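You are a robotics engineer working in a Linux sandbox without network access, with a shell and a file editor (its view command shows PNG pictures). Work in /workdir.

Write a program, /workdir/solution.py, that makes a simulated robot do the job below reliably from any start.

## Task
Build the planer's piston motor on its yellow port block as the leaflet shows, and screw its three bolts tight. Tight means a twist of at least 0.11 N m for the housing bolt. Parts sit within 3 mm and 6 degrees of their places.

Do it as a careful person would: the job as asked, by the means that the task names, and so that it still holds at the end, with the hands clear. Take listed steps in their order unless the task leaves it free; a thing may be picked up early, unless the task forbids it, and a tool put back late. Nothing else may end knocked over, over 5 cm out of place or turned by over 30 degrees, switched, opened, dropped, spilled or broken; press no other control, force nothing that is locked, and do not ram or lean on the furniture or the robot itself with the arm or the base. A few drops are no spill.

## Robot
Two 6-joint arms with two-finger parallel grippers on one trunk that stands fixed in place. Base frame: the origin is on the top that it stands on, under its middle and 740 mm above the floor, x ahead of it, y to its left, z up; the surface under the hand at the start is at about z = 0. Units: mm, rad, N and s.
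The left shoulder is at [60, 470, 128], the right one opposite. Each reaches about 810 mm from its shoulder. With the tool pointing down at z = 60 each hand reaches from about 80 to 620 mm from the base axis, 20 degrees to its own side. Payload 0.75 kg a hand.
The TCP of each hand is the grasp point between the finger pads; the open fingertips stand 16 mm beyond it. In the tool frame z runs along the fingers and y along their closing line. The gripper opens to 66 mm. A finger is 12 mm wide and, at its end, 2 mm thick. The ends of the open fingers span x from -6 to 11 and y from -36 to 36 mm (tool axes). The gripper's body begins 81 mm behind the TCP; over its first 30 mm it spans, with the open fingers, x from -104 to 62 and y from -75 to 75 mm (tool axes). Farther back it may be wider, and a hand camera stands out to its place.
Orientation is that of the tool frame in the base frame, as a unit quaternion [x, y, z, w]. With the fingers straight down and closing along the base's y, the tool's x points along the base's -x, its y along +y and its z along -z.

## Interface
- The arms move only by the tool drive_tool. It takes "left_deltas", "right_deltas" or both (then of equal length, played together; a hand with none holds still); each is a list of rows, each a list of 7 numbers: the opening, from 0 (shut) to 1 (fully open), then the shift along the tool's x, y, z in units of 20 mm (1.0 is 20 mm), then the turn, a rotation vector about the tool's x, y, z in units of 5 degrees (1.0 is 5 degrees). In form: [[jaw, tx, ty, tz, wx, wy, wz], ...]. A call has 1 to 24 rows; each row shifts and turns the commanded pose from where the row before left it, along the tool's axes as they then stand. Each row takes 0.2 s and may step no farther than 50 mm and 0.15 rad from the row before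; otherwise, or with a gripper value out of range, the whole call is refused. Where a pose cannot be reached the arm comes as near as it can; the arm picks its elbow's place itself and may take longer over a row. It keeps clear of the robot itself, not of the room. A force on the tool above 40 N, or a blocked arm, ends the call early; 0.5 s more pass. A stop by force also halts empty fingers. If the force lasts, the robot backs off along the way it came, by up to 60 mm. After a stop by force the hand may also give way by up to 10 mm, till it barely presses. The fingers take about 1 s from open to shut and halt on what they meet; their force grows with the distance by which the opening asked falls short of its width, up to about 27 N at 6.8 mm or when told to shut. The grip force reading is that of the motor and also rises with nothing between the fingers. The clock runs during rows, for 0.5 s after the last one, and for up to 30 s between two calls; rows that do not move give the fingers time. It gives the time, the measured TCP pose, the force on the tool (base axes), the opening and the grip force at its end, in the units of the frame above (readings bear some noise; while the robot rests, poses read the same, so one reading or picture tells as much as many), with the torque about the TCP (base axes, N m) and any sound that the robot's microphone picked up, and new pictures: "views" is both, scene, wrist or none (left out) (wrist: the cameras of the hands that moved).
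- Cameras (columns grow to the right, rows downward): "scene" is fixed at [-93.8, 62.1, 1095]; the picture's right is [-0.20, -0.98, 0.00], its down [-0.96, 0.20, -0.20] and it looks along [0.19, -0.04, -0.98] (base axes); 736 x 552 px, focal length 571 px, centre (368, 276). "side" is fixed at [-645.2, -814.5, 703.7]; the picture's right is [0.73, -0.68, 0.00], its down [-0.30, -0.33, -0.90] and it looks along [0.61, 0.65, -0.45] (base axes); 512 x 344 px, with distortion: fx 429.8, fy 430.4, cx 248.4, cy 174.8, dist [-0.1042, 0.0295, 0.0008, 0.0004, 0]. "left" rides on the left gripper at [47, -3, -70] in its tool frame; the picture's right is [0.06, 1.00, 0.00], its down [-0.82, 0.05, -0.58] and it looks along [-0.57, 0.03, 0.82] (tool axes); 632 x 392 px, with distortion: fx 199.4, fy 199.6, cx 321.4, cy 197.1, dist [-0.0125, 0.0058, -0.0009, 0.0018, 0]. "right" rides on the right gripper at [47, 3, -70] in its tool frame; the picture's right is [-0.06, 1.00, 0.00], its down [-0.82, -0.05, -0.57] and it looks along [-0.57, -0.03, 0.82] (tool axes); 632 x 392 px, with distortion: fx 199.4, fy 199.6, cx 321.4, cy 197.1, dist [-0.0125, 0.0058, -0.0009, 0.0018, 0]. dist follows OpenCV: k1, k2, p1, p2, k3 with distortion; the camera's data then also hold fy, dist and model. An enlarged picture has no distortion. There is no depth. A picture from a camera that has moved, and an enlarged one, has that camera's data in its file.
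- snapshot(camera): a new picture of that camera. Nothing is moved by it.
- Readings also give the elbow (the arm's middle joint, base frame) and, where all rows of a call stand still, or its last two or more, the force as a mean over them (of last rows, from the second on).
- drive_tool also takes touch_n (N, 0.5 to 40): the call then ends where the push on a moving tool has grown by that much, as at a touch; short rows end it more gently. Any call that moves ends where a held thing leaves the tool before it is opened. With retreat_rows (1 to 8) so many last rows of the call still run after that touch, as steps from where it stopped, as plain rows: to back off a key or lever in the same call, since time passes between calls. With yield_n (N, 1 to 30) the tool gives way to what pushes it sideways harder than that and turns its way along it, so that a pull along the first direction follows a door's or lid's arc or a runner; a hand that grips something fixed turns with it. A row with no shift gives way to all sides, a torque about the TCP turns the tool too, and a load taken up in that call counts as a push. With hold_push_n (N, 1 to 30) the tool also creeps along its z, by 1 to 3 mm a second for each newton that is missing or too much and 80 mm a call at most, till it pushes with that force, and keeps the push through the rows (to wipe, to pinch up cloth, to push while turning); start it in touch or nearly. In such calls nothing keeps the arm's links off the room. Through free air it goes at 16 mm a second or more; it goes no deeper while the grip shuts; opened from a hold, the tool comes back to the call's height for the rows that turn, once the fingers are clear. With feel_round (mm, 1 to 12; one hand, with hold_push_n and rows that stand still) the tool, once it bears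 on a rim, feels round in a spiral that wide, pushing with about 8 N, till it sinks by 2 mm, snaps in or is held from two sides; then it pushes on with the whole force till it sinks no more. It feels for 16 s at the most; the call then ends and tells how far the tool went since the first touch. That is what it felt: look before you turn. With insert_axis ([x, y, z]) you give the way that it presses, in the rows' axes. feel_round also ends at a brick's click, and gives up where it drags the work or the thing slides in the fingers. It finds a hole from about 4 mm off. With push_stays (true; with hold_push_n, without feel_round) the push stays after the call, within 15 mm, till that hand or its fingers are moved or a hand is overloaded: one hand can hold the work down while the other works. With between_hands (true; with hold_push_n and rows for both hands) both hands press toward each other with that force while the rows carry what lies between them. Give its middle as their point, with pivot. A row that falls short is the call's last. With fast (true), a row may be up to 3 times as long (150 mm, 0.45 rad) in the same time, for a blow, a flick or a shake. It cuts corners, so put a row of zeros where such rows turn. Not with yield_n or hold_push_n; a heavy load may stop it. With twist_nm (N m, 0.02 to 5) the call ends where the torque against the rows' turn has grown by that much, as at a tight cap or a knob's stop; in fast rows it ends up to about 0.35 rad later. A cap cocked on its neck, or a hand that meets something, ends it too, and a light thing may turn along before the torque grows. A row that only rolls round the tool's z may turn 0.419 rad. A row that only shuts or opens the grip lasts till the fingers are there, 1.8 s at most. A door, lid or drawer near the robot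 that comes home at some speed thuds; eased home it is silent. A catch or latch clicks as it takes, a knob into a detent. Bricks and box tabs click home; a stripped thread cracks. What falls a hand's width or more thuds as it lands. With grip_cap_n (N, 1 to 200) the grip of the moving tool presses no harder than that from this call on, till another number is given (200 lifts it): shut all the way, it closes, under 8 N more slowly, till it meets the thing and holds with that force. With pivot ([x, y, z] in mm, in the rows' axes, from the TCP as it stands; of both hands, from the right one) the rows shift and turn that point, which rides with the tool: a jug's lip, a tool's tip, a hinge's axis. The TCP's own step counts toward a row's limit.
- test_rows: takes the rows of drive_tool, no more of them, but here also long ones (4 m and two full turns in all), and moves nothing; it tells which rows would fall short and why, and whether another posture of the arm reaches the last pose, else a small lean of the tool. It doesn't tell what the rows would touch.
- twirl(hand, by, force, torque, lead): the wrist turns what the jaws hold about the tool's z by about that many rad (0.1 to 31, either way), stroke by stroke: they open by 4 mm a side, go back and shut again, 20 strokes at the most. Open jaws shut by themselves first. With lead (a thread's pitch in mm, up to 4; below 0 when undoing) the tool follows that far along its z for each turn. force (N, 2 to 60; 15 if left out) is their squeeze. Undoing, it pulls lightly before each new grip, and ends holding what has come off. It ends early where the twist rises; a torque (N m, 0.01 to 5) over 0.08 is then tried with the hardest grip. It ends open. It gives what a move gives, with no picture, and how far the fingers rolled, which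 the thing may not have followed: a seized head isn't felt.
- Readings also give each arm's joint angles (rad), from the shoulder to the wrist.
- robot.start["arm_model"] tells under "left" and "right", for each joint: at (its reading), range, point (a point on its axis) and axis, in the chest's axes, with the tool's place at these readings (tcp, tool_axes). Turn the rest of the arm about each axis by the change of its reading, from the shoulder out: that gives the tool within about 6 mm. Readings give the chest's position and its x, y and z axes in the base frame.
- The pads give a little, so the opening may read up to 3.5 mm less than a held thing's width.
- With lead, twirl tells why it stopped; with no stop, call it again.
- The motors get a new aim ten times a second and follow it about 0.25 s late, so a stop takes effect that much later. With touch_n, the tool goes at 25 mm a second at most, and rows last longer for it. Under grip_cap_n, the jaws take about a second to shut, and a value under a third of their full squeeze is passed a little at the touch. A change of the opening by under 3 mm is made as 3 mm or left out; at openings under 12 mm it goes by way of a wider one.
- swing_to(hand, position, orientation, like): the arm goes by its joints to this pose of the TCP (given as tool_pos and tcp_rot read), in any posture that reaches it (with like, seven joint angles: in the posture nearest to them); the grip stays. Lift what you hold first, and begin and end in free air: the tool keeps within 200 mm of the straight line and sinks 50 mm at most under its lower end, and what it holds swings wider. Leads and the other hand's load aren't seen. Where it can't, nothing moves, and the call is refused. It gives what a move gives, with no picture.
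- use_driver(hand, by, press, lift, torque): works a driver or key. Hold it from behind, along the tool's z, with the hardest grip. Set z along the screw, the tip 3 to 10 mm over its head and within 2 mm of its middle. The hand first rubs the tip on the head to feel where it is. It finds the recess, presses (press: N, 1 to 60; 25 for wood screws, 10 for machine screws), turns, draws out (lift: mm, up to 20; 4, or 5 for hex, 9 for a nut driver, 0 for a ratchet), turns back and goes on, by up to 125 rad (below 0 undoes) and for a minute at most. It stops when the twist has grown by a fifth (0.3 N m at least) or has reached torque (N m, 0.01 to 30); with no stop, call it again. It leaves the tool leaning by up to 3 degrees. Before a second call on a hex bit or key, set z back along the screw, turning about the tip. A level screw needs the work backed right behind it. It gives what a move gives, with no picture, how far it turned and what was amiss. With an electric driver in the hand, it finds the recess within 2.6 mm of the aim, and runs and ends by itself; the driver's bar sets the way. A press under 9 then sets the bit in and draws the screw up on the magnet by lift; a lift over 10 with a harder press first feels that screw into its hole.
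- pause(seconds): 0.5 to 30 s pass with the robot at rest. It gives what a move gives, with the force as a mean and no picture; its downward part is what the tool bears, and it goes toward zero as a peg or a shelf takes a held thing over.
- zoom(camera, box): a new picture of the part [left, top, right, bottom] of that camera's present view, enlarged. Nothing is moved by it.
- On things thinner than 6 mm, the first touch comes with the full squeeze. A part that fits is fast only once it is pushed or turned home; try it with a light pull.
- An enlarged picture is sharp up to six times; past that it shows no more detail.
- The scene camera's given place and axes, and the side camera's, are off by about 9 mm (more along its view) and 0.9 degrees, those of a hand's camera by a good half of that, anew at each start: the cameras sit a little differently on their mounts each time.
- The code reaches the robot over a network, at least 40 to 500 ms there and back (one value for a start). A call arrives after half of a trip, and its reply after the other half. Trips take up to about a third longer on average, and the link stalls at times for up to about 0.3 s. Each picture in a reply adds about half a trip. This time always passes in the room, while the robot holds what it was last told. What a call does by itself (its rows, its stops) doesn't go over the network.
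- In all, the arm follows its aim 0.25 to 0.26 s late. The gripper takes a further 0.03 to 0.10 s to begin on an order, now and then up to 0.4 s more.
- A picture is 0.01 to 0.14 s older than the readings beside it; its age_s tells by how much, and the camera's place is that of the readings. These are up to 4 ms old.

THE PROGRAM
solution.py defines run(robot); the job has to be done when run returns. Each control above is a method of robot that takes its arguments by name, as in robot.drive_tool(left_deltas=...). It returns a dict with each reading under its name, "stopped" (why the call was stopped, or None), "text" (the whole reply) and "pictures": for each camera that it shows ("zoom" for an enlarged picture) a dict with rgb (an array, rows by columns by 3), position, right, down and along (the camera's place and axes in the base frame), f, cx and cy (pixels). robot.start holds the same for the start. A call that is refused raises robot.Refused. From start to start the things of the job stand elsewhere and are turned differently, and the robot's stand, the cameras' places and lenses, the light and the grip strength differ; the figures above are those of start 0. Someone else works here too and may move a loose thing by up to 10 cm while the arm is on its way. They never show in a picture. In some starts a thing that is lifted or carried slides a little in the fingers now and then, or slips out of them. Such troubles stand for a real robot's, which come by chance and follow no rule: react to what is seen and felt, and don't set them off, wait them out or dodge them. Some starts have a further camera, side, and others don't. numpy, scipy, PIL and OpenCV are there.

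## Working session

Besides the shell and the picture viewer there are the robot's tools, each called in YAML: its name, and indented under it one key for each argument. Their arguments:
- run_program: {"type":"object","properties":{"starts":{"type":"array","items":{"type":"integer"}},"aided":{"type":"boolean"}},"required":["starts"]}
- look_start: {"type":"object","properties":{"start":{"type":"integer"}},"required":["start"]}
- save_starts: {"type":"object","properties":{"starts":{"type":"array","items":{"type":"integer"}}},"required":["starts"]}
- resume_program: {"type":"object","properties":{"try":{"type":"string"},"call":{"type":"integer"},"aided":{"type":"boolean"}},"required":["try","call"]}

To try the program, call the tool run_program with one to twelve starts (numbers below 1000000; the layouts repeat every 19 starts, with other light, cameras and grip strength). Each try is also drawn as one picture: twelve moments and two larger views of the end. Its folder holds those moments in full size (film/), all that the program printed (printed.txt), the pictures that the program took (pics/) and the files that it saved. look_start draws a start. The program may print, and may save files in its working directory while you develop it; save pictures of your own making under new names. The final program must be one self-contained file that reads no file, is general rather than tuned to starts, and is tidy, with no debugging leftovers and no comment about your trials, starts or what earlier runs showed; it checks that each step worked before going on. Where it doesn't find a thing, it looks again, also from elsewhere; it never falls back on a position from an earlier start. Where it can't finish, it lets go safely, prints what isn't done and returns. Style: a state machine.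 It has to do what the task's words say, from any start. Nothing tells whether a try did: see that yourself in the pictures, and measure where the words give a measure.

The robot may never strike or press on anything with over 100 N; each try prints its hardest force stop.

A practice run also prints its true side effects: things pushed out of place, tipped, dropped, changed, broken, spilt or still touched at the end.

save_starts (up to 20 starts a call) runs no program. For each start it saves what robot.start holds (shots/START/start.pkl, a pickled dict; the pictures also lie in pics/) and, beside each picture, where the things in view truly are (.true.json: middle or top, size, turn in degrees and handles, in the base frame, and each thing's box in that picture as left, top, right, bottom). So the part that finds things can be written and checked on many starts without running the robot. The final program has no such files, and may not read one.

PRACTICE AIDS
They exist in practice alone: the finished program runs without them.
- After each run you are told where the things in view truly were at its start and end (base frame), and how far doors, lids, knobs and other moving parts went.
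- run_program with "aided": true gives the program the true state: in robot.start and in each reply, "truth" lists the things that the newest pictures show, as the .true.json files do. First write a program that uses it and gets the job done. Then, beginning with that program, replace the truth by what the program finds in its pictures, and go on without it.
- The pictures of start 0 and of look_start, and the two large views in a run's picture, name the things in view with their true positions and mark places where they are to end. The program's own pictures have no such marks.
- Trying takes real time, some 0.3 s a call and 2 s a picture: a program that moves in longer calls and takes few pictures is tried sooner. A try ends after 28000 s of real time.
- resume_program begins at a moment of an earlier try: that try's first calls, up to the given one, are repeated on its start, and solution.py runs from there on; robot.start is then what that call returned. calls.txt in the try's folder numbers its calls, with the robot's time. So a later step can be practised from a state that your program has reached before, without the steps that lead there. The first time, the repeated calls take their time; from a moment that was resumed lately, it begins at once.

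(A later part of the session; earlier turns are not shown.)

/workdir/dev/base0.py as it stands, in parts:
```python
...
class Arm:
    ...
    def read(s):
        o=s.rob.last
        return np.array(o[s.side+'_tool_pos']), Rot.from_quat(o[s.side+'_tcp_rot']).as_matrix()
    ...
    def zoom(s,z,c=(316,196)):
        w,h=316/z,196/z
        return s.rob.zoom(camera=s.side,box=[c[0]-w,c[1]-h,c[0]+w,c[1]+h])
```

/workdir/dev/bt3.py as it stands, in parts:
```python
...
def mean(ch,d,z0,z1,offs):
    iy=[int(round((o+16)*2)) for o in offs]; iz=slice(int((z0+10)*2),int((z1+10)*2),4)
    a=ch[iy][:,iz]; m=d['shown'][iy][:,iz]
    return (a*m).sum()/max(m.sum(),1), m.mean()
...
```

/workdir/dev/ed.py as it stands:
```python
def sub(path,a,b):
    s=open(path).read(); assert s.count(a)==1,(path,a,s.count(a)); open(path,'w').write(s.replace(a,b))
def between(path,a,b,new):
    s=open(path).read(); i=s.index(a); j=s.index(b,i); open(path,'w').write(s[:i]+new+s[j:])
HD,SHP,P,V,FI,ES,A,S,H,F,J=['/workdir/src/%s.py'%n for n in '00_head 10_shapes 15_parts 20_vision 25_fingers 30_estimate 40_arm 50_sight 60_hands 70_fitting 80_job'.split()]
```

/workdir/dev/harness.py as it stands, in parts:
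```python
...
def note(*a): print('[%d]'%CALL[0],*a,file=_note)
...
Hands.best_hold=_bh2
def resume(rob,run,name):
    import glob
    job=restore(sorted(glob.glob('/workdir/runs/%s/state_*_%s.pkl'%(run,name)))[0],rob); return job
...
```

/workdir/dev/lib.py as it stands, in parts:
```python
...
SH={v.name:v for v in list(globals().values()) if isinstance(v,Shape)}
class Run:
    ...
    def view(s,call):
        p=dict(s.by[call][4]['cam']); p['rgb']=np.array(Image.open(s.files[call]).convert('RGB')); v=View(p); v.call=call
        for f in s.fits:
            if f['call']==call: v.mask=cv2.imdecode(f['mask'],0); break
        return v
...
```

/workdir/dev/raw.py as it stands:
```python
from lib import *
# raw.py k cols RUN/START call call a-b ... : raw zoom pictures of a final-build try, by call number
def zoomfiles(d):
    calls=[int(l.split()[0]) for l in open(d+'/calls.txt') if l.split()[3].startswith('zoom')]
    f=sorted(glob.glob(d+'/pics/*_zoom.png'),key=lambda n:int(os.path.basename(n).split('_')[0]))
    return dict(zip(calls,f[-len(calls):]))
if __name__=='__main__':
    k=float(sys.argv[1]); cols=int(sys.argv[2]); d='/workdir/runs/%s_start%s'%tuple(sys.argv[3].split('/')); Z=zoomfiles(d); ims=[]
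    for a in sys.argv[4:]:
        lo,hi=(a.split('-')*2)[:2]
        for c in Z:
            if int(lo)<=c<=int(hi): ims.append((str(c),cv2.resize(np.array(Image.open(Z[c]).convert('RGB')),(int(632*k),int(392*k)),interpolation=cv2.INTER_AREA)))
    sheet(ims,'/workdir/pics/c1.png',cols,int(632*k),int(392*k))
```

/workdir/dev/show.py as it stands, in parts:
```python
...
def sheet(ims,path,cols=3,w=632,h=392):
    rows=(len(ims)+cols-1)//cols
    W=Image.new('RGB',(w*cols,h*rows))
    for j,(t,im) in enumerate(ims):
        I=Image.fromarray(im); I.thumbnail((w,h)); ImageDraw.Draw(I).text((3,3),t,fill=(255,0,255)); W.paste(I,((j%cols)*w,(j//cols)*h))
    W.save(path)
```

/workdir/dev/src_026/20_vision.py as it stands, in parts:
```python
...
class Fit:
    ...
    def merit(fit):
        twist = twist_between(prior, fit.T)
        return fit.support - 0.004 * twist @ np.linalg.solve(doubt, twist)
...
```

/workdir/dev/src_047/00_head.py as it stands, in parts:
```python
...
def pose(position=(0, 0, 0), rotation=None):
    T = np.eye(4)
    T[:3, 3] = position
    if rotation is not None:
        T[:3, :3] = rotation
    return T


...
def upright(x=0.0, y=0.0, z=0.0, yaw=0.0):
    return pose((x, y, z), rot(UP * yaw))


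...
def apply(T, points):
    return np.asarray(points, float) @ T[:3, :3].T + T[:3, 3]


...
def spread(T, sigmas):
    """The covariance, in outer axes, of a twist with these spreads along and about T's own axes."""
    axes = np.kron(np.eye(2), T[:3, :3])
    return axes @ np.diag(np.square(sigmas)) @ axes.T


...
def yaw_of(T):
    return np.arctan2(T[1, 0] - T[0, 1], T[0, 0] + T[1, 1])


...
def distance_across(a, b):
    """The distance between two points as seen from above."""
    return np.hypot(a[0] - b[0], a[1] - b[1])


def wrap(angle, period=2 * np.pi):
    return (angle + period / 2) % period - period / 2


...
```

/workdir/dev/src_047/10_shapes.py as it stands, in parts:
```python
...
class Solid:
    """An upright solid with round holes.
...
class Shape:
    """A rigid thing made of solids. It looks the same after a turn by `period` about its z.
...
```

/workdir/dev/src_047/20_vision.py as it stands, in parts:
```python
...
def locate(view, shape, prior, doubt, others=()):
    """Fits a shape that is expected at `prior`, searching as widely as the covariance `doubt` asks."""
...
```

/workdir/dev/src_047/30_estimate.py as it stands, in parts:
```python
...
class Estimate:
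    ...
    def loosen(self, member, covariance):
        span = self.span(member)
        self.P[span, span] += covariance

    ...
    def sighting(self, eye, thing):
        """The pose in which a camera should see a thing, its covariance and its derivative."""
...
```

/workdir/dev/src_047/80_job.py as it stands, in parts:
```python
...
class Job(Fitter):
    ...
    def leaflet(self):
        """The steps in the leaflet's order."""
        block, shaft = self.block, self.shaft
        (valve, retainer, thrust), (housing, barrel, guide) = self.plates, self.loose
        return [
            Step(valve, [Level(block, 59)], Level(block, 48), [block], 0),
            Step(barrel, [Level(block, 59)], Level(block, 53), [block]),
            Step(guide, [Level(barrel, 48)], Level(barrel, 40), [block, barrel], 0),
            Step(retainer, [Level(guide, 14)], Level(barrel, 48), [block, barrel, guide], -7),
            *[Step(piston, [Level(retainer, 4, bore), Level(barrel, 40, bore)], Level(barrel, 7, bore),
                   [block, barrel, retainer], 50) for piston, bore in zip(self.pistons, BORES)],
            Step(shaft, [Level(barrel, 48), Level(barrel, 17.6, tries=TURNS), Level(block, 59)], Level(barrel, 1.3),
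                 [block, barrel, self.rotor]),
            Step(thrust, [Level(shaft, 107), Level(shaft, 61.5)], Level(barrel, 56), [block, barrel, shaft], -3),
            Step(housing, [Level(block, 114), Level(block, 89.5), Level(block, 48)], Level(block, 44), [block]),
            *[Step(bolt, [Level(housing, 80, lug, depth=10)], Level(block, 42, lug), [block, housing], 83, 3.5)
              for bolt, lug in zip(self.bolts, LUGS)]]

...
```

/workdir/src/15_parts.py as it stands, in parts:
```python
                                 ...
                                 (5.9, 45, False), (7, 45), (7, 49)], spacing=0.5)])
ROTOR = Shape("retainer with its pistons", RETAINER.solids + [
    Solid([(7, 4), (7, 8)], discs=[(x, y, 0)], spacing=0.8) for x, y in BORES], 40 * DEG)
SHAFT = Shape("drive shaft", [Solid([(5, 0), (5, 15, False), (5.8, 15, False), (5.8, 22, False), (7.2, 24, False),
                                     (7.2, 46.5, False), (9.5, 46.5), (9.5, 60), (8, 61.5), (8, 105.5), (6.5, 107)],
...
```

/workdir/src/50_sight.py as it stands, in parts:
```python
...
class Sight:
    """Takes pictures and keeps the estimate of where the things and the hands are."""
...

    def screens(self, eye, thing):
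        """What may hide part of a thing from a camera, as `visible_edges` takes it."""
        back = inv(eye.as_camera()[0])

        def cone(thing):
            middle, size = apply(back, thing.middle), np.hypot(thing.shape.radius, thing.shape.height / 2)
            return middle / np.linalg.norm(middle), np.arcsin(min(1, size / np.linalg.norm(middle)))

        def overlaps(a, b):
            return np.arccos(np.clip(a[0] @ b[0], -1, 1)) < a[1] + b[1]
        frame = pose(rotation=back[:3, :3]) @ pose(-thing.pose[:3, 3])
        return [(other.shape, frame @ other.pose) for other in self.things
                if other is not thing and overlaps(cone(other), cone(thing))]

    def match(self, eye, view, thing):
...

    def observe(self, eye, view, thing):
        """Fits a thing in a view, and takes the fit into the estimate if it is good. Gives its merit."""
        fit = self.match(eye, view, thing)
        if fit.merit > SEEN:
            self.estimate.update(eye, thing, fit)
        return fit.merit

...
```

View /workdir/pics/c1.png

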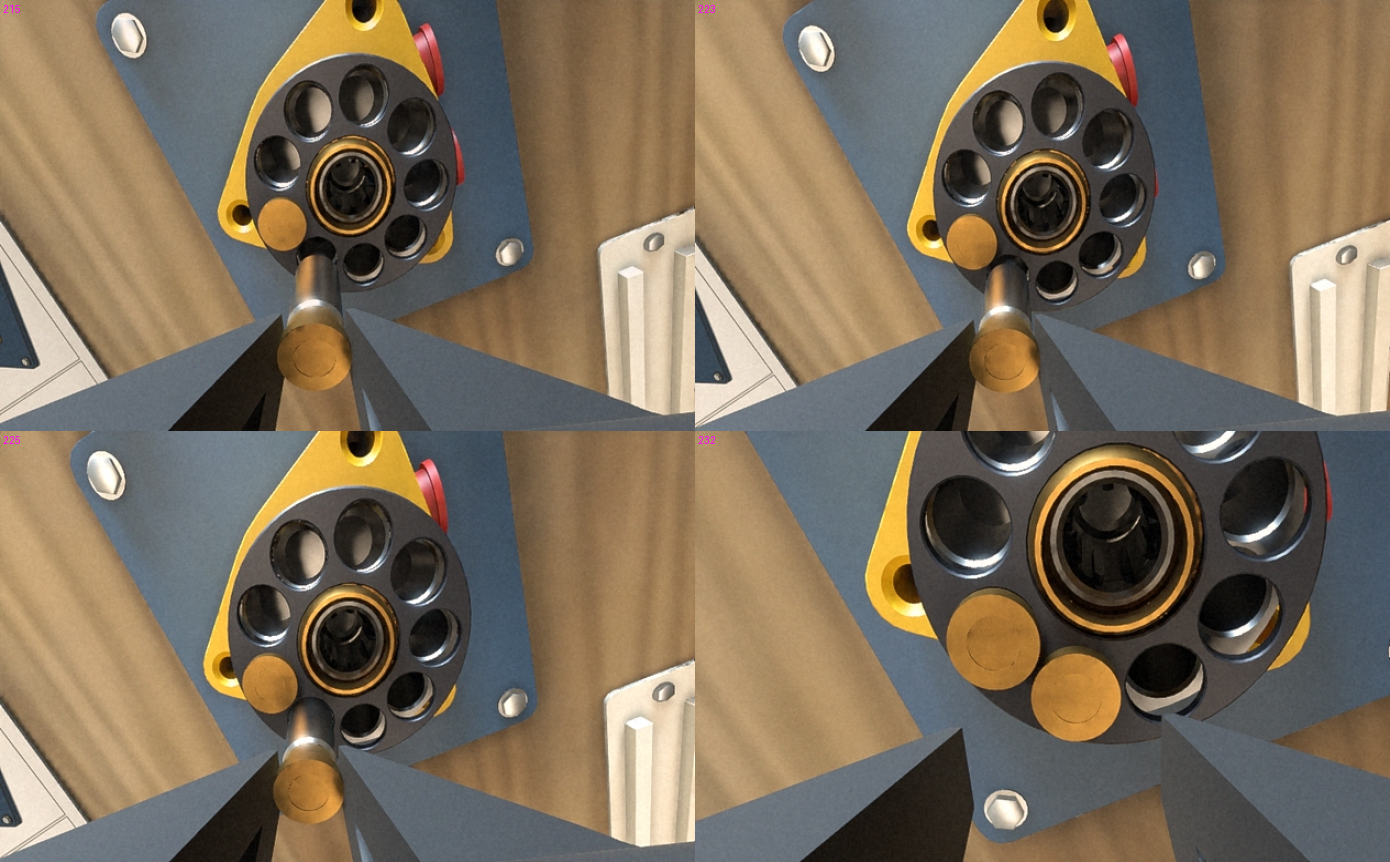

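```bash
cd /workdir; for d in runs/04[4579]_*; do s=$(grep SLID $d/notes.txt | sed -E 's/ +/ /g; s/\[ /[/g' | tr '\n' ';' | cut -c1-420); t=$(grep -c "left the tool" $d/printed.txt); echo "$(basename $d) slips=$t $s"; done | cut -c1-460
```

```text
044_start0 slips=0 [121] SLID housing bolt [0.28 -2.08 2.01] [1.06 0.31 -0.45];[124] SLID housing bolt [2.21 0.49 -0.87] [-0.22 1.18 0.66];[168] SLID housing bolt [-0.4 -0.12 2.41] [-0.02 -0.05 0.24];
044_start1 slips=0 [89] SLID motor housing [1.61 -0.45 -0.34] [0.4 1.03 0.54];[107] SLID housing bolt [0.07 0.34 3.04] [0.42 0.34 3.44];[133] SLID housing bolt [-1.28 -5.49 1.72] [2.85 -0.84 -2.95];[136] SLID housing bolt [2.8 1.2 -1. ] [-0.46 1.35 1.5 ];[149] SLID housing bolt [1.71 1.28 -0.27] [-0.54 1. 1.33];[190] SLID housing bolt [-0.44 1.06 1.96] [-0.57 -0.29 0.68];[240] SLID housing bolt [-0.32 0.04 1.63] [0.08 0.49 1.2 ];[290] 
044_start2 slips=0 [109] SLID housing bolt [0.04 -0.47 1.81] [0.13 0.05 -0.42];[145] SLID housing bolt [-0.75 -1.24 1.67] [0.58 -0.21 -0.48];[148] SLID housing bolt [2.23 0.3 -0.66] [-0.11 1.29 0.47];[197] SLID housing bolt [-0.18 -1.2 1.73] [0.54 -0.23 -0.67];
044_start3 slips=2 [86] SLID motor housing [2.27 -0.17 -0.58] [0.03 1.5 -0.51];[104] SLID housing bolt [0.08 -0.75 1.86] [0.35 0.02 -0.43];[141] SLID housing bolt [0.18 -0.62 2.25] [0.27 0.16 -0.63];[145] SLID housing bolt [1.62 0.28 -1.08] [-0.1 0.8 0.17];[188] SLID housing bolt [-0.8 0.75 1.84] [-0.86 -0.35 -1.78];[192] SLID housing bolt [2.39 -0.04 -0.91] [0.02 1.33 -0.25];[243] SLID housing bolt [0.11 0.06 -1.76] [0.02 0.46 0.2 ];
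044_start4 slips=0 [114] SLID housing bolt [-0.25 -0.06 2.02] [0.05 0.12 0.66];[164] SLID housing bolt [-0.94 2.23 1.43] [-1.35 -2. 0.54];
044_start46 slips=0 [549] SLID thrust plate [0.29 -0.07 0.09] [-0.09 7.29 0.65];[614] SLID motor housing [1.96 -0.15 -0.27] [0.09 1.26 -0.28];[632] SLID housing bolt [-0.65 -1.51 2.72] [0.79 0.01 -0.03];[635] SLID housing bolt [2.88 0.32 -1.41] [-0.16 1.46 0.62];[676] SLID housing bolt [0.01 -0.14 2.72] [0.01 0.16 0.32];[680] SLID housing bolt [2.46 0.21 -1.07] [-0.08 1.33 -0.23];[724] SLID housing bolt [0.11 -0.02 2.26] [-0.26 0.23 -0.
044_start47 slips=0 [485] SLID drive shaft [-1.64 -0.06 0.01] [0.04 -0.93 0.02];[606] SLID housing bolt [-0.31 -1. 1.59] [0.5 -0.24 -0.34];[609] SLID housing bolt [2.67 0.11 -0.89] [-0.03 1.48 0.01];[637] SLID housing bolt [2.09 0.67 -0.47] [-0.32 1.29 0.38];[681] SLID housing bolt [2.29 -0.01 -0.3 ] [-0.01 1.41 -0.14];
044_start5 slips=0 [92] SLID motor housing [2.12 -0.02 -0.41] [0.04 1.37 0.25];[216] SLID housing bolt [1.73 -1.1 -0.54] [0.57 0.93 -0.95];[271] SLID housing bolt [-0.33 -0.4 1.54] [-0.74 -0.21 -4.55];
044_start6 slips=1 [185] SLID housing bolt [0.63 0.54 1.88] [-0.27 0.28 0.22];[188] SLID housing bolt [1.68 -0.17 -1.43] [0.06 0.74 -0.18];[232] SLID housing bolt [-0.14 -0.24 1.63] [0.17 -0.17 0.06];[279] SLID housing bolt [-0.64 -1.55 1.9 ] [0.9 -0.23 -0.29];[353] SLID housing bolt [-0.66 0.27 2.44] [0.07 -0.78 0.16];[494] SLID housing bolt [0.08 -0.27 -0.29] [0.11 -1.91 0.32];[954] SLID housing bolt [0.46 -0.02 2.96] [-0. 5.16 0.14]
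044_start7 slips=0 
044_start8 slips=0 [582] SLID housing bolt [-0.27 -1.31 2.63] [0.43 0.12 -1.01];[585] SLID housing bolt [2.43 0.47 -1.5 ] [-0.17 1.19 0.45];[594] SLID housing bolt [-1.71 0.24 0.73] [-0.12 -0.91 -0.15];[632] SLID housing bolt [-0.32 0.32 2.76] [-0.33 -0.04 0.25];[636] SLID housing bolt [2.24 0.21 -1.35] [-0.09 1.1 0.08];[685] SLID housing bolt [-0.1 -0.75 2.66] [-1.07 0.13 -6.83];[688] SLID housing bolt [2.46 0.5 -1.42] [-0.21 1.24 -0.
044_start9 slips=0 [576] SLID housing bolt [-0.92 -1.05 2.11] [0.62 -0.54 0.01];[579] SLID housing bolt [3.03 0.35 -1.14] [-0.1 1.67 0.28];[628] SLID housing bolt [-0.98 -0.24 1.5 ] [0.14 -0.75 0.44];[632] SLID housing bolt [2.86 0.12 -0.43] [-0.01 1.76 -0.1 ];[682] SLID housing bolt [2.26 -0.25 -0.72] [0.11 1.31 -0.28];
045_start0 slips=0 [526] SLID drive shaft [-1.75 -0.08 0.01] [0.05 -1.02 0.04];[640] SLID housing bolt [0.23 -1.25 2.36] [0.6 0.22 -0.22];[688] SLID housing bolt [-0.44 -0.1 2.52] [0. -0.01 0.55];[713] SLID housing bolt [-0.27 -0.54 2.33] [0.16 0.77 0.03];[762] SLID housing bolt [-0.57 -0.33 2.26] [0.12 0.27 0.36];[766] SLID housing bolt [1.85 0.35 -0.81] [-0.15 0.97 0.21];
045_start1 slips=2 [859] SLID piston [0.96 0.35 -1.75] [-0.36 0.05 -0.97];[1048] SLID housing bolt [-1.54 -0.16 0.25] [0.42 -0.38 1.42];
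045_start10 slips=3 [744] SLID housing bolt [-0.44 -0.65 2.09] [0.44 -0.32 -0.21];[790] SLID housing bolt [-1.51 -0.3 1.99] [0.22 -0.72 -0.13];[844] SLID housing bolt [-0.27 -0.44 2.89] [0.33 0.12 0.19];[866] SLID housing bolt [-0.65 -5.77 2.7 ] [2.44 -0.38 -5.2 ];[870] SLID housing bolt [2.3 2.24 -1.22] [-0.67 0.91 2.97];[961] SLID housing bolt [-1.87 -0.05 0.72] [-0.04 -0.01 0.12];[986] SLID housing bolt [3.2 0.74 0. ] [-0.6 1.83 0.11
045_start11 slips=1 [604] SLID housing bolt [0.61 -0.66 2.37] [0.21 0.33 -0.25];[669] SLID housing bolt [-0.38 -0.86 2.07] [0.32 -0.14 -0.23];[673] SLID housing bolt [2.93 0.89 1.39] [-0.32 1.28 0.61];[718] SLID housing bolt [1.08 -1.37 1.77] [0.59 0.66 -0.23];[777] SLID housing bolt [-0.35 -0.23 2.69] [-0.03 -1.27 -0.23];[807] SLID housing bolt [-0.29 -2.29 -0.91] [0.16 0.54 -1.27];[832] SLID housing bolt [4.19 0.28 -1.75] [-0.05 2.18 
045_start2 slips=1 [656] SLID housing bolt [0.6 -0.12 1.62] [-0.08 0.2 -0.24];[727] SLID housing bolt [-0.25 0.21 2.02] [-0.15 0.56 0.57];[773] SLID housing bolt [1.3 -0.97 1.52] [0.57 0.28 0.56];[831] SLID housing bolt [-0.43 -0.42 0.15] [-0.05 -2.1 0.29];[865] SLID housing bolt [-1.82 0.23 0.96] [0.27 -0.56 -0.29];
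045_start3 slips=0 [613] SLID housing bolt [-0.04 0.63 1.95] [-0.3 0.01 0.8 ];[659] SLID housing bolt [0.13 0.08 -0.1 ] [-0.29 -0.15 4.4 ];[704] SLID housing bolt [0.15 -0.16 2.36] [0.07 0.02 -0.01];[750] SLID housing bolt [-1.2 -0.16 1.76] [-0.42 -0.83 -2.35];[754] SLID housing bolt [2.44 0.09 -0.59] [-0.07 1.45 -0.33];[861] SLID housing bolt [0.43 0.27 0.09] [-0.53 0.25 2.26];
045_start4 slips=0 [681] SLID housing bolt [-0.21 0.1 2.4 ] [-0.13 -0.04 0.29];[749] SLID housing bolt [0.02 -1. 2.68] [0.44 -0.04 -0.29];[776] SLID housing bolt [-2.58 5.12 -1.22] [-2.29 -0.99 4.82];[780] SLID housing bolt [3.34 -1.59 2.23] [0.53 1.88 -2.24];[796] SLID housing bolt [3.3 -0.17 -0.53] [0. 2.07 -0.67];[840] SLID housing bolt [-0.37 -0.37 2.17] [-1.07 -0.05 -6.14];[843] SLID housing bolt [2.37 0.71 -0.63] [-0.31 1.4 0.16]
045_start5 slips=0 [292] SLID piston [-1.88 -0.22 0.41] [0.25 -2.09 -0.02];[476] SLID drive shaft [1.94 0.53 -1.58] [-0.24 1.03 0.02];[503] SLID drive shaft [-0.83 -1.08 -9.31] [0.57 1.05 -1.14];[506] SLID drive shaft [-14.27 0.22 -3.67] [-0.12 -9.7 -0.27];[515] SLID drive shaft [-12.93 -1.35 -0.75] [0.32 -6.75 3.34];
045_start6 slips=0 [592] SLID drive shaft [-1.61 -0.07 0.04] [0.03 -0.96 -0.01];[706] SLID housing bolt [0.56 0.36 2.17] [-0.12 0.27 0.49];[774] SLID housing bolt [-0.64 -0.33 1.88] [0.2 -0.03 -0.2 ];[778] SLID housing bolt [2.43 0.09 -0.71] [-0.04 1.45 -0.08];[818] SLID housing bolt [0.04 0.57 2. ] [-0.24 -0.1 0.71];[896] SLID housing bolt [-1.83 0.95 0.96] [-0.15 -0.53 -0.59];[935] SLID housing bolt [1.62 0.45 0.9 ] [-0.34 1.14 0.11]
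045_start7 slips=0 [587] SLID housing bolt [-1.27 2.95 1.42] [-1.69 -0.71 0.89];[590] SLID housing bolt [2.68 0.1 -0.37] [-0.1 1.66 -0.24];[634] SLID housing bolt [2.27 0.05 -0.67] [-0.05 1.33 -0.34];[677] SLID housing bolt [-0.38 -0.29 0.96] [-1.25 -0.42 -6.88];[680] SLID housing bolt [2.32 0.18 0.86] [-0.15 1.7 0.05];
045_start8 slips=1 [98] SLID cylinder barrel [-0.08 0.02 7.18] [-0.02 -0.03 0.04];[669] SLID motor housing [1.92 -0.68 -0.35] [0.49 1.2 -0.38];[689] SLID housing bolt [-0.01 -1.82 2.55] [0.89 0.25 -0.28];[735] SLID housing bolt [-0.23 -0. 2.6 ] [-0.11 0.07 0.29];[739] SLID housing bolt [2.24 0.22 -1.13] [-0.09 1.18 -0.24];[791] SLID housing bolt [0.62 -0.59 2.2 ] [0.16 0.39 0.03];[871] SLID housing bolt [2.17 0.33 -1.41] [-0.26 0.13 -0
045_start9 slips=0 [601] SLID housing bolt [-1.02 -2.31 1.9 ] [1.26 -0.51 -0.73];[604] SLID housing bolt [3.15 0.29 -1.13] [-0.08 1.7 0.33];[642] SLID housing bolt [-0.53 -1.54 1.48] [0.84 -0.63 -0.25];
047_start10 slips=2 [597] SLID motor housing [0.36 0.54 1.94] [0.25 -0.01 4.16];[606] SLID motor housing [1.59 0.02 -0.58] [0.14 1.14 0.32];[625] SLID housing bolt [-1.52 0.15 2.32] [-0.06 0.33 -0.14];[628] SLID housing bolt [3.49 0.4 -0.75] [-0.16 1.55 0.58];[675] SLID housing bolt [0.59 0.6 2.88] [-0.25 0.4 0.44];[679] SLID housing bolt [1.86 0.01 -0.98] [0. 0.97 -0.26];[737] SLID housing bolt [0.36 -0.32 2.92] [0.32 0.2 0.43];[761] S
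047_start4 slips=0 [73] SLID valve plate [0.21 -0.02 -0.1 ] [0.17 3.23 -0. ];[370] SLID piston [1.88 -0.09 -0.44] [0.24 1.99 -0.02];[405] SLID piston [1.72 -0.43 0.14] [0.46 2.15 -0.34];[598] SLID housing bolt [0.01 0.66 2.39] [-0.62 0.07 -0.27];[601] SLID housing bolt [2.29 0.19 -0.92] [-0.04 1.25 -0.35];[651] SLID housing bolt [-0.19 -0.37 2.44] [0.09 0.08 -0.08];[655] SLID housing bolt [2.91 0.36 -1.06] [-0.14 1.65 0.2 ];[701] SLID 
047_start42 slips=0 [139] SLID ball guide [-0.07 -0.02 -0.36] [-0.07 -2.2 -0.02];[637] SLID housing bolt [-0.05 -0.38 2.11] [0.16 0.05 0.19];[640] SLID housing bolt [2.62 0.21 -0.93] [-0.05 1.47 0.12];[685] SLID housing bolt [-0.26 -0.52 2.23] [0.21 -0.19 -0.06];[689] SLID housing bolt [2.25 0.37 -0.89] [-0.16 1.21 0.15];[745] SLID housing bolt [0.26 0.26 2.93] [-0.05 0.28 1.41];[748] SLID housing bolt [1.94 -0.52 -0.92] [0.32 1.04 -0.3
047_start48 slips=0 [599] SLID housing bolt [-0.01 0.93 2.49] [-0.42 0.2 0.64];[602] SLID housing bolt [2.49 0.04 -0.87] [-0. 1.4 0.1];[643] SLID housing bolt [-0.26 0.91 2.75] [-0.41 0.14 0.81];[647] SLID housing bolt [2.5 -0.13 -0.85] [0.04 1.41 -0.39];[695] SLID housing bolt [-0.87 0.67 2.62] [-0.36 0.09 0.2 ];[698] SLID housing bolt [2.01 0.07 -0.42] [-0.18 1.25 -0.92];
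047_start49 slips=0 [564] SLID housing bolt [-0.41 -1.04 2.56] [0.52 0.04 0.78];[567] SLID housing bolt [3. 0.63 -0.75] [-0.23 1.73 0.41];[613] SLID housing bolt [-0.09 0.37 2.44] [-0.51 -0.15 0.08];[617] SLID housing bolt [2.99 0.21 -0.74] [-0.03 1.72 0.05];[658] SLID housing bolt [-1.49 -0.95 2.86] [-1.04 -0.66 -7.5 ];[661] SLID housing bolt [2.45 0.49 -0.81] [-0.23 1.34 -0.12];
047_start5 slips=0 [570] SLID motor housing [2.27 -0.14 -0.49] [0.17 1.45 0.26];[591] SLID housing bolt [2.06 0.17 -0.34] [-0.03 1.26 0.06];[609] SLID housing bolt [1.75 0.44 -0.32] [-0.19 1.1 0.39];[661] SLID housing bolt [-0.05 -0.17 1.5 ] [0.07 -0.18 0.31];[665] SLID housing bolt [1.69 0.11 -0.53] [-0.03 0.99 -0.11];[706] SLID housing bolt [0.36 0.08 1.76] [-0.28 0.61 -0.85];
047_start50 slips=0 [607] SLID housing bolt [2.65 0.29 -0.35] [-0.11 1.63 0.02];[659] SLID housing bolt [1.73 0.33 -0.23] [-0.13 1.05 0.24];[707] SLID housing bolt [0.36 0.52 2.14] [0.1 0.09 2.71];[710] SLID housing bolt [1.5 0.02 -1.1 ] [0.02 0.74 0.06];
047_start51 slips=2 [269] SLID piston [0.8 0.44 1.9 ] [-0.47 0.56 0.13];[624] SLID housing bolt [-0.66 -1.31 1.8 ] [0.72 -0.22 -0.44];[627] SLID housing bolt [2.95 0.35 -1.28] [-0.12 1.58 0.37];[675] SLID housing bolt [-0.95 0.27 1.98] [-0.14 -0.49 0.28];[679] SLID housing bolt [3.14 0.14 -1.12] [-0.05 1.73 0. ];[720] SLID housing bolt [-0.8 -0.15 2.13] [0.09 -0.2 0.27];[742] SLID housing bolt [-0.99 -0.49 1.99] [0.29 -0.24 0.24];[745] 
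047_start52 slips=0 [69] SLID valve plate [0.1 0.02 3.75] [-0.09 -0.05 0.64];[597] SLID housing bolt [0.29 -1.58 2.23] [0.63 0.33 -0.47];[600] SLID housing bolt [1.97 0.42 -0.87] [-0.17 1.05 0.22];[642] SLID housing bolt [-0.17 -0.32 1.72] [-0.1 -0.13 -0.36];[646] SLID housing bolt [2.01 0.44 -0.72] [-0.18 1.09 0.27];
047_start53 slips=1 [70] SLID valve plate [0.01 0.01 2.48] [-0.09 0.1 0.06];[796] SLID housing bolt [-0.37 -1.09 2.45] [0.49 -0.15 -0.17];[799] SLID housing bolt [2.77 0.42 -1.26] [-0.17 1.46 0.05];[858] SLID housing bolt [0.07 0.23 2.2 ] [-0.24 -0.22 0.34];[865] SLID housing bolt [1.73 0.29 -0.37] [-0.12 1.06 0.11];[907] SLID housing bolt [-0.22 0.27 1.96] [-0.23 -0.14 0.56];[910] SLID housing bolt [2.52 0.2 -0.95] [-0.12 1.41 -0.48];
047_start54 slips=0 [588] SLID housing bolt [-0.58 -0.12 1.77] [-0.08 -0.41 0.12];[591] SLID housing bolt [2.89 0.42 -1.08] [-0.21 1.6 -0.15];[632] SLID housing bolt [-0.39 0.39 1.71] [-0.35 -0.32 0.43];[636] SLID housing bolt [2.77 0.05 -0.02] [-0.05 1.39 -0.35];[684] SLID housing bolt [-0.13 -0.54 1.62] [-0.35 -0.25 -2.51];[687] SLID housing bolt [2.62 0.25 -0.9 ] [-0.2 1.52 -0.49];
047_start55 slips=0 [567] SLID housing bolt [-0.02 -0.71 2.17] [0.43 0.04 -0.02];[570] SLID housing bolt [2.99 0.24 -1.88] [-0.09 1.43 0.33];[612] SLID housing bolt [-0.98 -0.11 2.35] [0.08 -0.15 0.19];[624] SLID housing bolt [1.71 0.19 -0.33] [-0.12 1.04 0.26];[667] SLID housing bolt [0.12 0.46 1.41] [-0.9 -0.39 -2.77];[670] SLID housing bolt [2. 0.1 -0.54] [-0.04 1.17 -0.41];
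049_start57 slips=0 [353] SLID piston [0.59 0.44 1.75] [-0.45 0.36 0.07];[577] SLID motor housing [2.35 -0.59 -0.51] [0.3 1.48 -0.38];
049_start59 slips=1 [73] SLID valve plate [0.4 -0.01 -0.13] [0.18 5.39 -0.02];[370] SLID piston [-2. 1.91 -4.18] [-1.2 -5.73 -6.06];[393] SLID piston [2.78 -2.03 -0.83] [1.87 4.62 1.52];
049_start61 slips=1 
049_start67 slips=0 
```

```bash
cd /workdir; cat > solution.py <<'EOF'
import numpy as np
def run(robot):
    def show(s):
        r=robot.zoom(camera='right',box=[190,130,440,285])
        t=r['truth']; t=t['things'] if isinstance(t,dict) else t
        print(s['right_tool_pos'],s['right_grip_width'],s['right_force'],[(x['name'][-6:],x['centre'],x.get('yaw'),x.get('tilt')) for x in t if 'barrel' in x['name'] or 'retainer' in x['name'] or ('piston' in x['name'] and x['centre'][2]>90)])
    show(robot.start)
    for i in range(8):
        show(robot.drive_tool(right_deltas=[[0,0,0,0.15,0,0,0],[0,0,0,0,0,0,0]]))
EOF
```

```text
(no output)
```

resume_program:
  try: "048_start59"
  call: 225
  aided: true

```text
start 59: the program ran to its end; ended at 486 s after 17 calls; force stops 0; side effects: motor piston is still touched; picture: runs/053_start59/film.png
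truly, at the start (base frame, mm): valve plate middle [75.0, 145.0, 16.0], turned -70.0 degrees; cylinder barrel middle [161.0, 146.0, 24.0], turned -96.0 degrees; ball guide middle [236.0, 163.0, 7.0], turned -112.0 degrees; piston retainer middle [75.0, 235.0, 15.0], turned -90.0 degrees; motor piston middle [59.0, -169.0, 29.0], turned -90.0 degrees; motor piston middle [59.0, -215.0, 29.0], turned -90.0 degrees; motor piston middle [59.0, -261.0, 29.0], turned -90.0 degrees; motor piston middle [105.0, -169.0, 29.0], turned -90.0 degrees; motor piston middle [105.0, -215.0, 29.0], turned -90.0 degrees; motor piston middle [105.0, -261.0, 29.0], turned -90.0 degrees; motor piston middle [151.0, -169.0, 29.0], turned -90.0 degrees; motor piston middle [151.0, -215.0, 29.0], turned -90.0 degrees; motor piston middle [151.0, -261.0, 29.0], turned -90.0 degrees; drive shaft middle [250.0, -166.0, 58.0], turned -90.0 degrees; thrust plate middle [75.0, 325.0, 16.0], turned -90.0 degrees; motor housing middle [286.0, 265.0, 49.0], turned -102.0 degrees
truly, at the end (base frame, mm): valve plate middle [210.0, 0.0, 51.0], turned -90.0 degrees; cylinder barrel middle [210.0, 0.0, 77.0], turned -91.0 degrees; ball guide middle [211.0, 0.0, 100.0], turned -128.0 degrees; piston retainer middle [210.0, 0.0, 103.0], turned -90.0 degrees; motor piston middle [59.0, -169.0, 29.0], turned -90.0 degrees; motor piston middle [227.0, 14.0, 104.0], turned -120.0 degrees; motor piston middle [232.0, 0.0, 85.0], turned -109.0 degrees; motor piston middle [105.0, -169.0, 29.0], turned -90.0 degrees; motor piston middle [105.0, -215.0, 29.0], turned -90.0 degrees; motor piston middle [105.0, -261.0, 29.0], turned -90.0 degrees; motor piston middle [151.0, -169.0, 29.0], turned -90.0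 degrees; motor piston middle [151.0, -215.0, 29.0], turned -90.0 degrees; motor piston middle [151.0, -261.0, 29.0], turned -90.0 degrees; drive shaft middle [250.0, -166.0, 58.0], turned -90.0 degrees; thrust plate middle [75.0, 325.0, 16.0], turned -90.0 degrees; motor housing middle [286.0, 265.0, 49.0], turned -102.0 degrees
[224.2, 25.9, 149.9] 12.5 [0.0, -0.2, -0.6] [('barrel', [210.0, 0.0, 77.0], -91.0, 0), ('tainer', [210.0, 0.0, 103.0], -90.0, 0), ('piston', [227.0, 14.0, 122.0], -119.0, 0)]
[223.9, 25.8, 149.1] 12.5 [1.7, 4.0, 1.5] [('barrel', [210.0, 0.0, 77.0], -91.0, 0), ('tainer', [210.0, 0.0, 103.0], -90.0, 0), ('piston', [227.0, 14.0, 121.0], -119.0, 0)]
[224.1, 25.9, 146.4] 12.5 [1.3, 5.2, 1.3] [('barrel', [210.0, 0.0, 77.0], -91.0, 0), ('tainer', [210.0, 0.0, 103.0], -90.0, 0), ('piston', [227.0, 14.0, 118.0], -119.0, 0)]
[224.1, 26.5, 144.9] 12.5 [0.8, 3.7, 2.1] [('barrel', [210.0, 0.0, 77.0], -91.0, 0), ('tainer', [210.0, 0.0, 103.0], -90.0, 0), ('piston', [227.0, 14.0, 116.0], -119.0, 0)]
[224.0, 25.3, 140.1] 12.5 [0.4, 1.9, 1.2] [('barrel', [210.0, 0.0, 77.0], -91.0, 0), ('tainer', [210.0, 0.0, 103.0], -90.0, 0), ('piston', [227.0, 13.0, 112.0], -119.0, 0)]
[224.0, 25.7, 137.5] 12.5 [1.1, 4.5, 1.0] [('barrel', [210.0, 0.0, 77.0], -91.0, 0), ('tainer', [210.0, 0.0, 103.0], -90.0, 0), ('piston', [227.0, 14.0, 109.0], -119.0, 0)]
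[224.5, 25.8, 135.6] 12.5 [1.8, 3.8, 1.3] [('barrel', [210.0, 0.0, 77.0], -91.0, 0), ('tainer', [210.0, 0.0, 103.0], -90.0, 0), ('piston', [227.0, 14.0, 107.0], -119.0, 0)]
[224.4, 26.0, 133.5] 12.5 [0.3, 3.6, 1.4] [('barrel', [210.0, 0.0, 77.0], -91.0, 0), ('tainer', [210.0, 0.0, 103.0], -90.0, 0), ('piston', [227.0, 14.0, 105.0], -120.0, 0)]
[224.7, 26.6, 132.3] 12.5 [0.2, 1.4, 1.1] [('barrel', [210.0, 0.0, 77.0], -91.0, 0), ('tainer', [210.0, 0.0, 103.0], -90.0, 0), ('piston', [227.0, 14.0, 104.0], -120.0, 1)]
```

```bash
cd /workdir/dev; python3 - <<'EOF'
from raw import *
ims=[]
for n,cs in (('61',[312,323,331]),('67',[379,385,393])):
    Z=zoomfiles('/workdir/runs/048_start'+n)
    for c in cs: ims.append((n+':%d'%c,cv2.resize(np.array(Image.open(Z[c]).convert('RGB')),(520,323),interpolation=cv2.INTER_AREA)))
sheet(ims,'/workdir/pics/c1.png',3,520,323)
print(Z[393]); print(open(Z[393][:-3]+'json').read()[:600])
EOF
cat show.py | head -20; sed -n '/^def state/,$p' lib.py
```

```text
/workdir/runs/048_start67/pics/436_zoom.png
{"position": [204.9, -63.4, 235.9], "right": [-0.9904, -0.1375, 0.0119], "down": [-0.1034, 0.7966, 0.5955], "along": [-0.0914, 0.5885, -0.8033], "f": 690.3, "cx": 318.6, "cy": 417.2, "age_s": 0.11}
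import pickle,sys,numpy as np
from PIL import Image, ImageDraw
def load(run): return pickle.load(open(f'/workdir/runs/{run}/log.pkl','rb'))
def pics(log):
    out=[]
    for i,(n,tag,k,o) in enumerate(log):
        for c,p in (o.get('pictures') or {}).items(): out.append((i,tag,k.get('camera',c),p))
    return out
def sheet(ims,path,cols=3,w=632,h=392):
    rows=(len(ims)+cols-1)//cols
    W=Image.new('RGB',(w*cols,h*rows))
    for j,(t,im) in enumerate(ims):
        I=Image.fromarray(im); I.thumbnail((w,h)); ImageDraw.Draw(I).text((3,3),t,fill=(255,0,255)); W.paste(I,((j%cols)*w,(j//cols)*h))
    W.save(path)
def state(path): return _U(open(path,'rb')).load()
```

View /workdir/pics/c1.png

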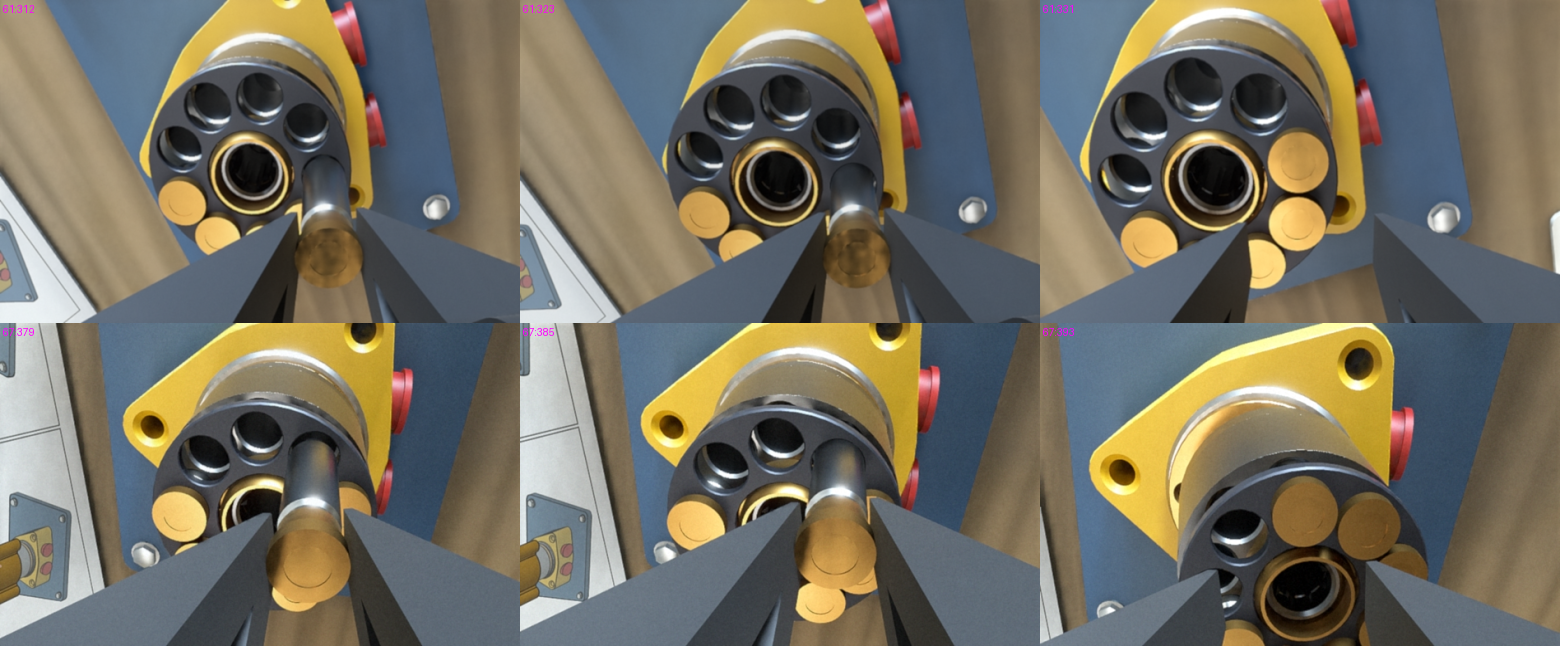

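```bash
cd /workdir/dev; cat > e49.py <<'EOF'
from ed import *
sub(P, '''ROTOR = Shape("retainer with its pistons", RETAINER.solids + [
    Solid([(7, 4), (7, 8)], discs=[(x, y, 0)], spacing=0.8) for x, y in BORES], 40 * DEG)
''', '''

def rotor(heads):
    """The retainer, with the heads of pistons at these places on it."""
    solids = [Solid([(7, 4), (7, 8)], discs=[(x, y, 0)], spacing=0.8) for x, y in heads]
    return Shape("rotor", RETAINER.solids + solids, 2 * np.pi if 0 < len(heads) < len(BORES) else RETAINER.period)


ROTOR = rotor(BORES)
''')
EOF
python3 e49.py; cat > t_rot.py <<'EOF'
from lib import *
from multiprocessing import Pool
cv2.setNumThreads(1)
def cases(name):
    r=Run(name); out=[]
    for f in r.fits:
        if f['shape']=='piston retainer' and r.by[f['call']][3]['camera']=='right' and f['support']>0.3:
            T=f['T']; heads=[]; scr=[]
            for n,O in f['others']:
                L=inv(T)@pose(f['prior'][:3,3])@O
                if n=='piston' and np.hypot(*L[:2,3])<30 and L[2,3]<-38: heads.append(L[:2,3])
                elif n in SH and n!='cylinder barrel': scr.append((SH[n],O))
            held=any(s is PISTON and np.hypot(*(inv(T)@pose(f['prior'][:3,3])@O)[:2,3])<30 for s,O in scr)
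            out.append((name,f['call'],T,f['doubt'],heads,scr,held))
    return out,r
def work(name):
    cs,r=cases(name); rng=np.random.default_rng(1); res=[]
    for name,call,T,doubt,heads,scr,held in cs:
        v=r.view(call); sh=rotor(heads)
        for turn in (0,rng.uniform(4,30)*rng.choice([-1,1])):
            prior=T@upright(yaw=-turn*DEG); t=time.process_time()
            fit=locate(v,sh,prior,doubt+spread(prior,[0,0,0,0,0,float(sys.argv[1])]),scr)
            got=yaw_of(inv(prior)@fit.T)/DEG
            res.append((name,call,len(heads),held,turn,got,fit.support,time.process_time()-t))
    return res
if __name__=='__main__':
    R=sum(Pool(6).map(work,sys.argv[2:]),[])
    for held in (False,True):
        for zero in (True,False):
            S=[x for x in R if x[3]==held and (x[4]==0)==zero]
            bad=[x for x in S if abs(wrap((x[5]-x[4])*DEG,40*DEG if x[2] in(0,9) else 2*np.pi))>2*DEG]
            print('held',held,'zero',zero,len(S),'bad',len(bad),'cpu %.2f'%np.mean([x[7] for x in S]),'sup min %.2f'%min(x[6] for x in S))
            for x in bad[:10]: print('   ',x[0],x[1],x[2],'%.1f -> %.1f sup %.2f'%x[4:7])
EOF
nproc; time python3 t_rot.py 0.28 047_start4 047_start5 047_start10 047_start48 047_start52 047_start55
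```

```text
2
held False zero True 54 bad 0 cpu 1.25 sup min 0.41
held False zero False 54 bad 0 cpu 1.24 sup min 0.41
held True zero True 162 bad 3 cpu 1.35 sup min 0.42
    047_start55 391 7 0.0 -> -39.9 sup 0.57
    047_start55 397 7 0.0 -> -39.9 sup 0.54
    047_start55 400 7 0.0 -> -40.0 sup 0.54
held True zero False 162 bad 10 cpu 1.35 sup min 0.42
    047_start4 378 6 15.9 -> -24.2 sup 0.44
    047_start5 408 7 -25.8 -> 14.6 sup 0.55
    047_start10 347 5 -24.2 -> 15.8 sup 0.53
    047_start52 273 3 -23.5 -> 16.0 sup 0.50
    047_start52 304 4 -29.0 -> 10.2 sup 0.47
    047_start52 342 5 -24.2 -> 15.6 sup 0.55
    047_start52 391 7 -25.8 -> 14.4 sup 0.56
    047_start52 439 8 24.5 -> -15.9 sup 0.52
    047_start55 391 7 19.4 -> -20.5 sup 0.57
    047_start55 400 7 17.2 -> -22.8 sup 0.54
real	5m4.410s
user	9m37.568s
sys	0m0.626s
```

```bash
cd /workdir/dev; cat > e50.py <<'EOF'
from ed import *
sub(S, '''    def screens(self, eye, thing):
''', '''    def screens(self, eye, thing, but=()):
''')
sub(S, '''                if other is not thing and overlaps(cone(other), cone(thing))]
''', '''                if other not in (thing, *but) and overlaps(cone(other), cone(thing))]
''')
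sub(S, '''    def observe(self, eye, view, thing):
        """Fits a thing in a view, and takes the fit into the estimate if it is good. Gives its merit."""
''', '''    def follow_turn(self, eye, view, retainer):
        """Finds how far the retainer has turned. The pistons in it turn along and so, by them, does the barrel.

        A turn by about one hole is taken for a mix-up of the holes.
        """
        riders = [thing for thing in self.things if thing.shape in (BARREL, PISTON) and not thing.holder
                  and distance_across(thing.middle, retainer.middle) < 30]
        heads = [apply(inv(retainer.pose), thing.middle)[:2] for thing in riders if thing.shape is PISTON]
        T, doubt, _ = self.estimate.sighting(eye, retainer)
        fit = locate(view, rotor(heads), T, doubt + spread(T, np.eye(6)[5] / 4), self.screens(eye, retainer, riders))
        turn = yaw_of(inv(T) @ fit.T)
        if abs(wrap(turn, RETAINER.period)) < 12 * DEG:
            turn = wrap(turn, RETAINER.period)
        if fit.merit > SEEN and abs(turn) > 2 * DEG:
            motion = retainer.pose @ upright(yaw=turn) @ inv(retainer.pose)
            for thing in [retainer] + (riders if heads else []):
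                thing.place = motion @ thing.place
                self.estimate.loosen(thing, np.diag([0, 0, 0, 0, 0, 0.03 ** 2]))

    def observe(self, eye, view, thing):
        """Fits a thing in a view, and takes the fit into the estimate if it is good. Gives its merit."""
        if thing.shape is RETAINER:
            self.follow_turn(eye, view, thing)
''')
sub(J, '[block, barrel, retainer], 50)', '[block, retainer, barrel], 50)')
sub('/workdir/dev/harness.py', '''def resume(rob,run,name):''', '''_ft=Sight.follow_turn
def _ft2(self,eye,view,retainer):
    y=yaw_of(retainer.pose); _ft(self,eye,view,retainer); d=wrap(yaw_of(retainer.pose)-y)/DEG
    if abs(d)>0.1: note('TURNED %.1f'%d,'to %.1f'%(yaw_of(retainer.pose)/DEG))
Sight.follow_turn=_ft2
def resume(rob,run,name):''')
EOF
python3 e50.py; grep -n "retainer with" *.py | head; awk '$2>1080 && $2<1190 {printf "%s:%s:%s ", $1,$2,substr($4,1,1)} END {print ""}' ../runs/048_start57/calls.txt
```

```text
e49.py:2:sub(P, '''ROTOR = Shape("retainer with its pistons", RETAINER.solids + [
solution_040.py:302:ROTOR = Shape("retainer with its pistons", RETAINER.solids + [
658:1081.5:d 659:1082.6:d 660:1082.7:z 661:1086.1:d 662:1088.7:d 663:1090.0:d 664:1091.6:d 665:1092.4:s 666:1094.8:d 667:1094.8:z 668:1095.3:z 669:1101.8:s 670:1106.3:d 671:1106.3:z 672:1107.1:z 673:1113.7:s 674:1118.2:d 675:1118.2:z 676:1118.3:z 677:1124.5:s 678:1129.0:d 679:1129.0:z 680:1129.1:z 681:1135.4:s 682:1139.3:d 683:1139.3:z 684:1139.8:z 685:1170.8:s 686:1175.5:d 687:1175.5:z 688:1175.7:z 
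```

```bash
cd /workdir/dev; python3 raw.py 0.55 4 048/57 650-688
```

```text
(no output)
```

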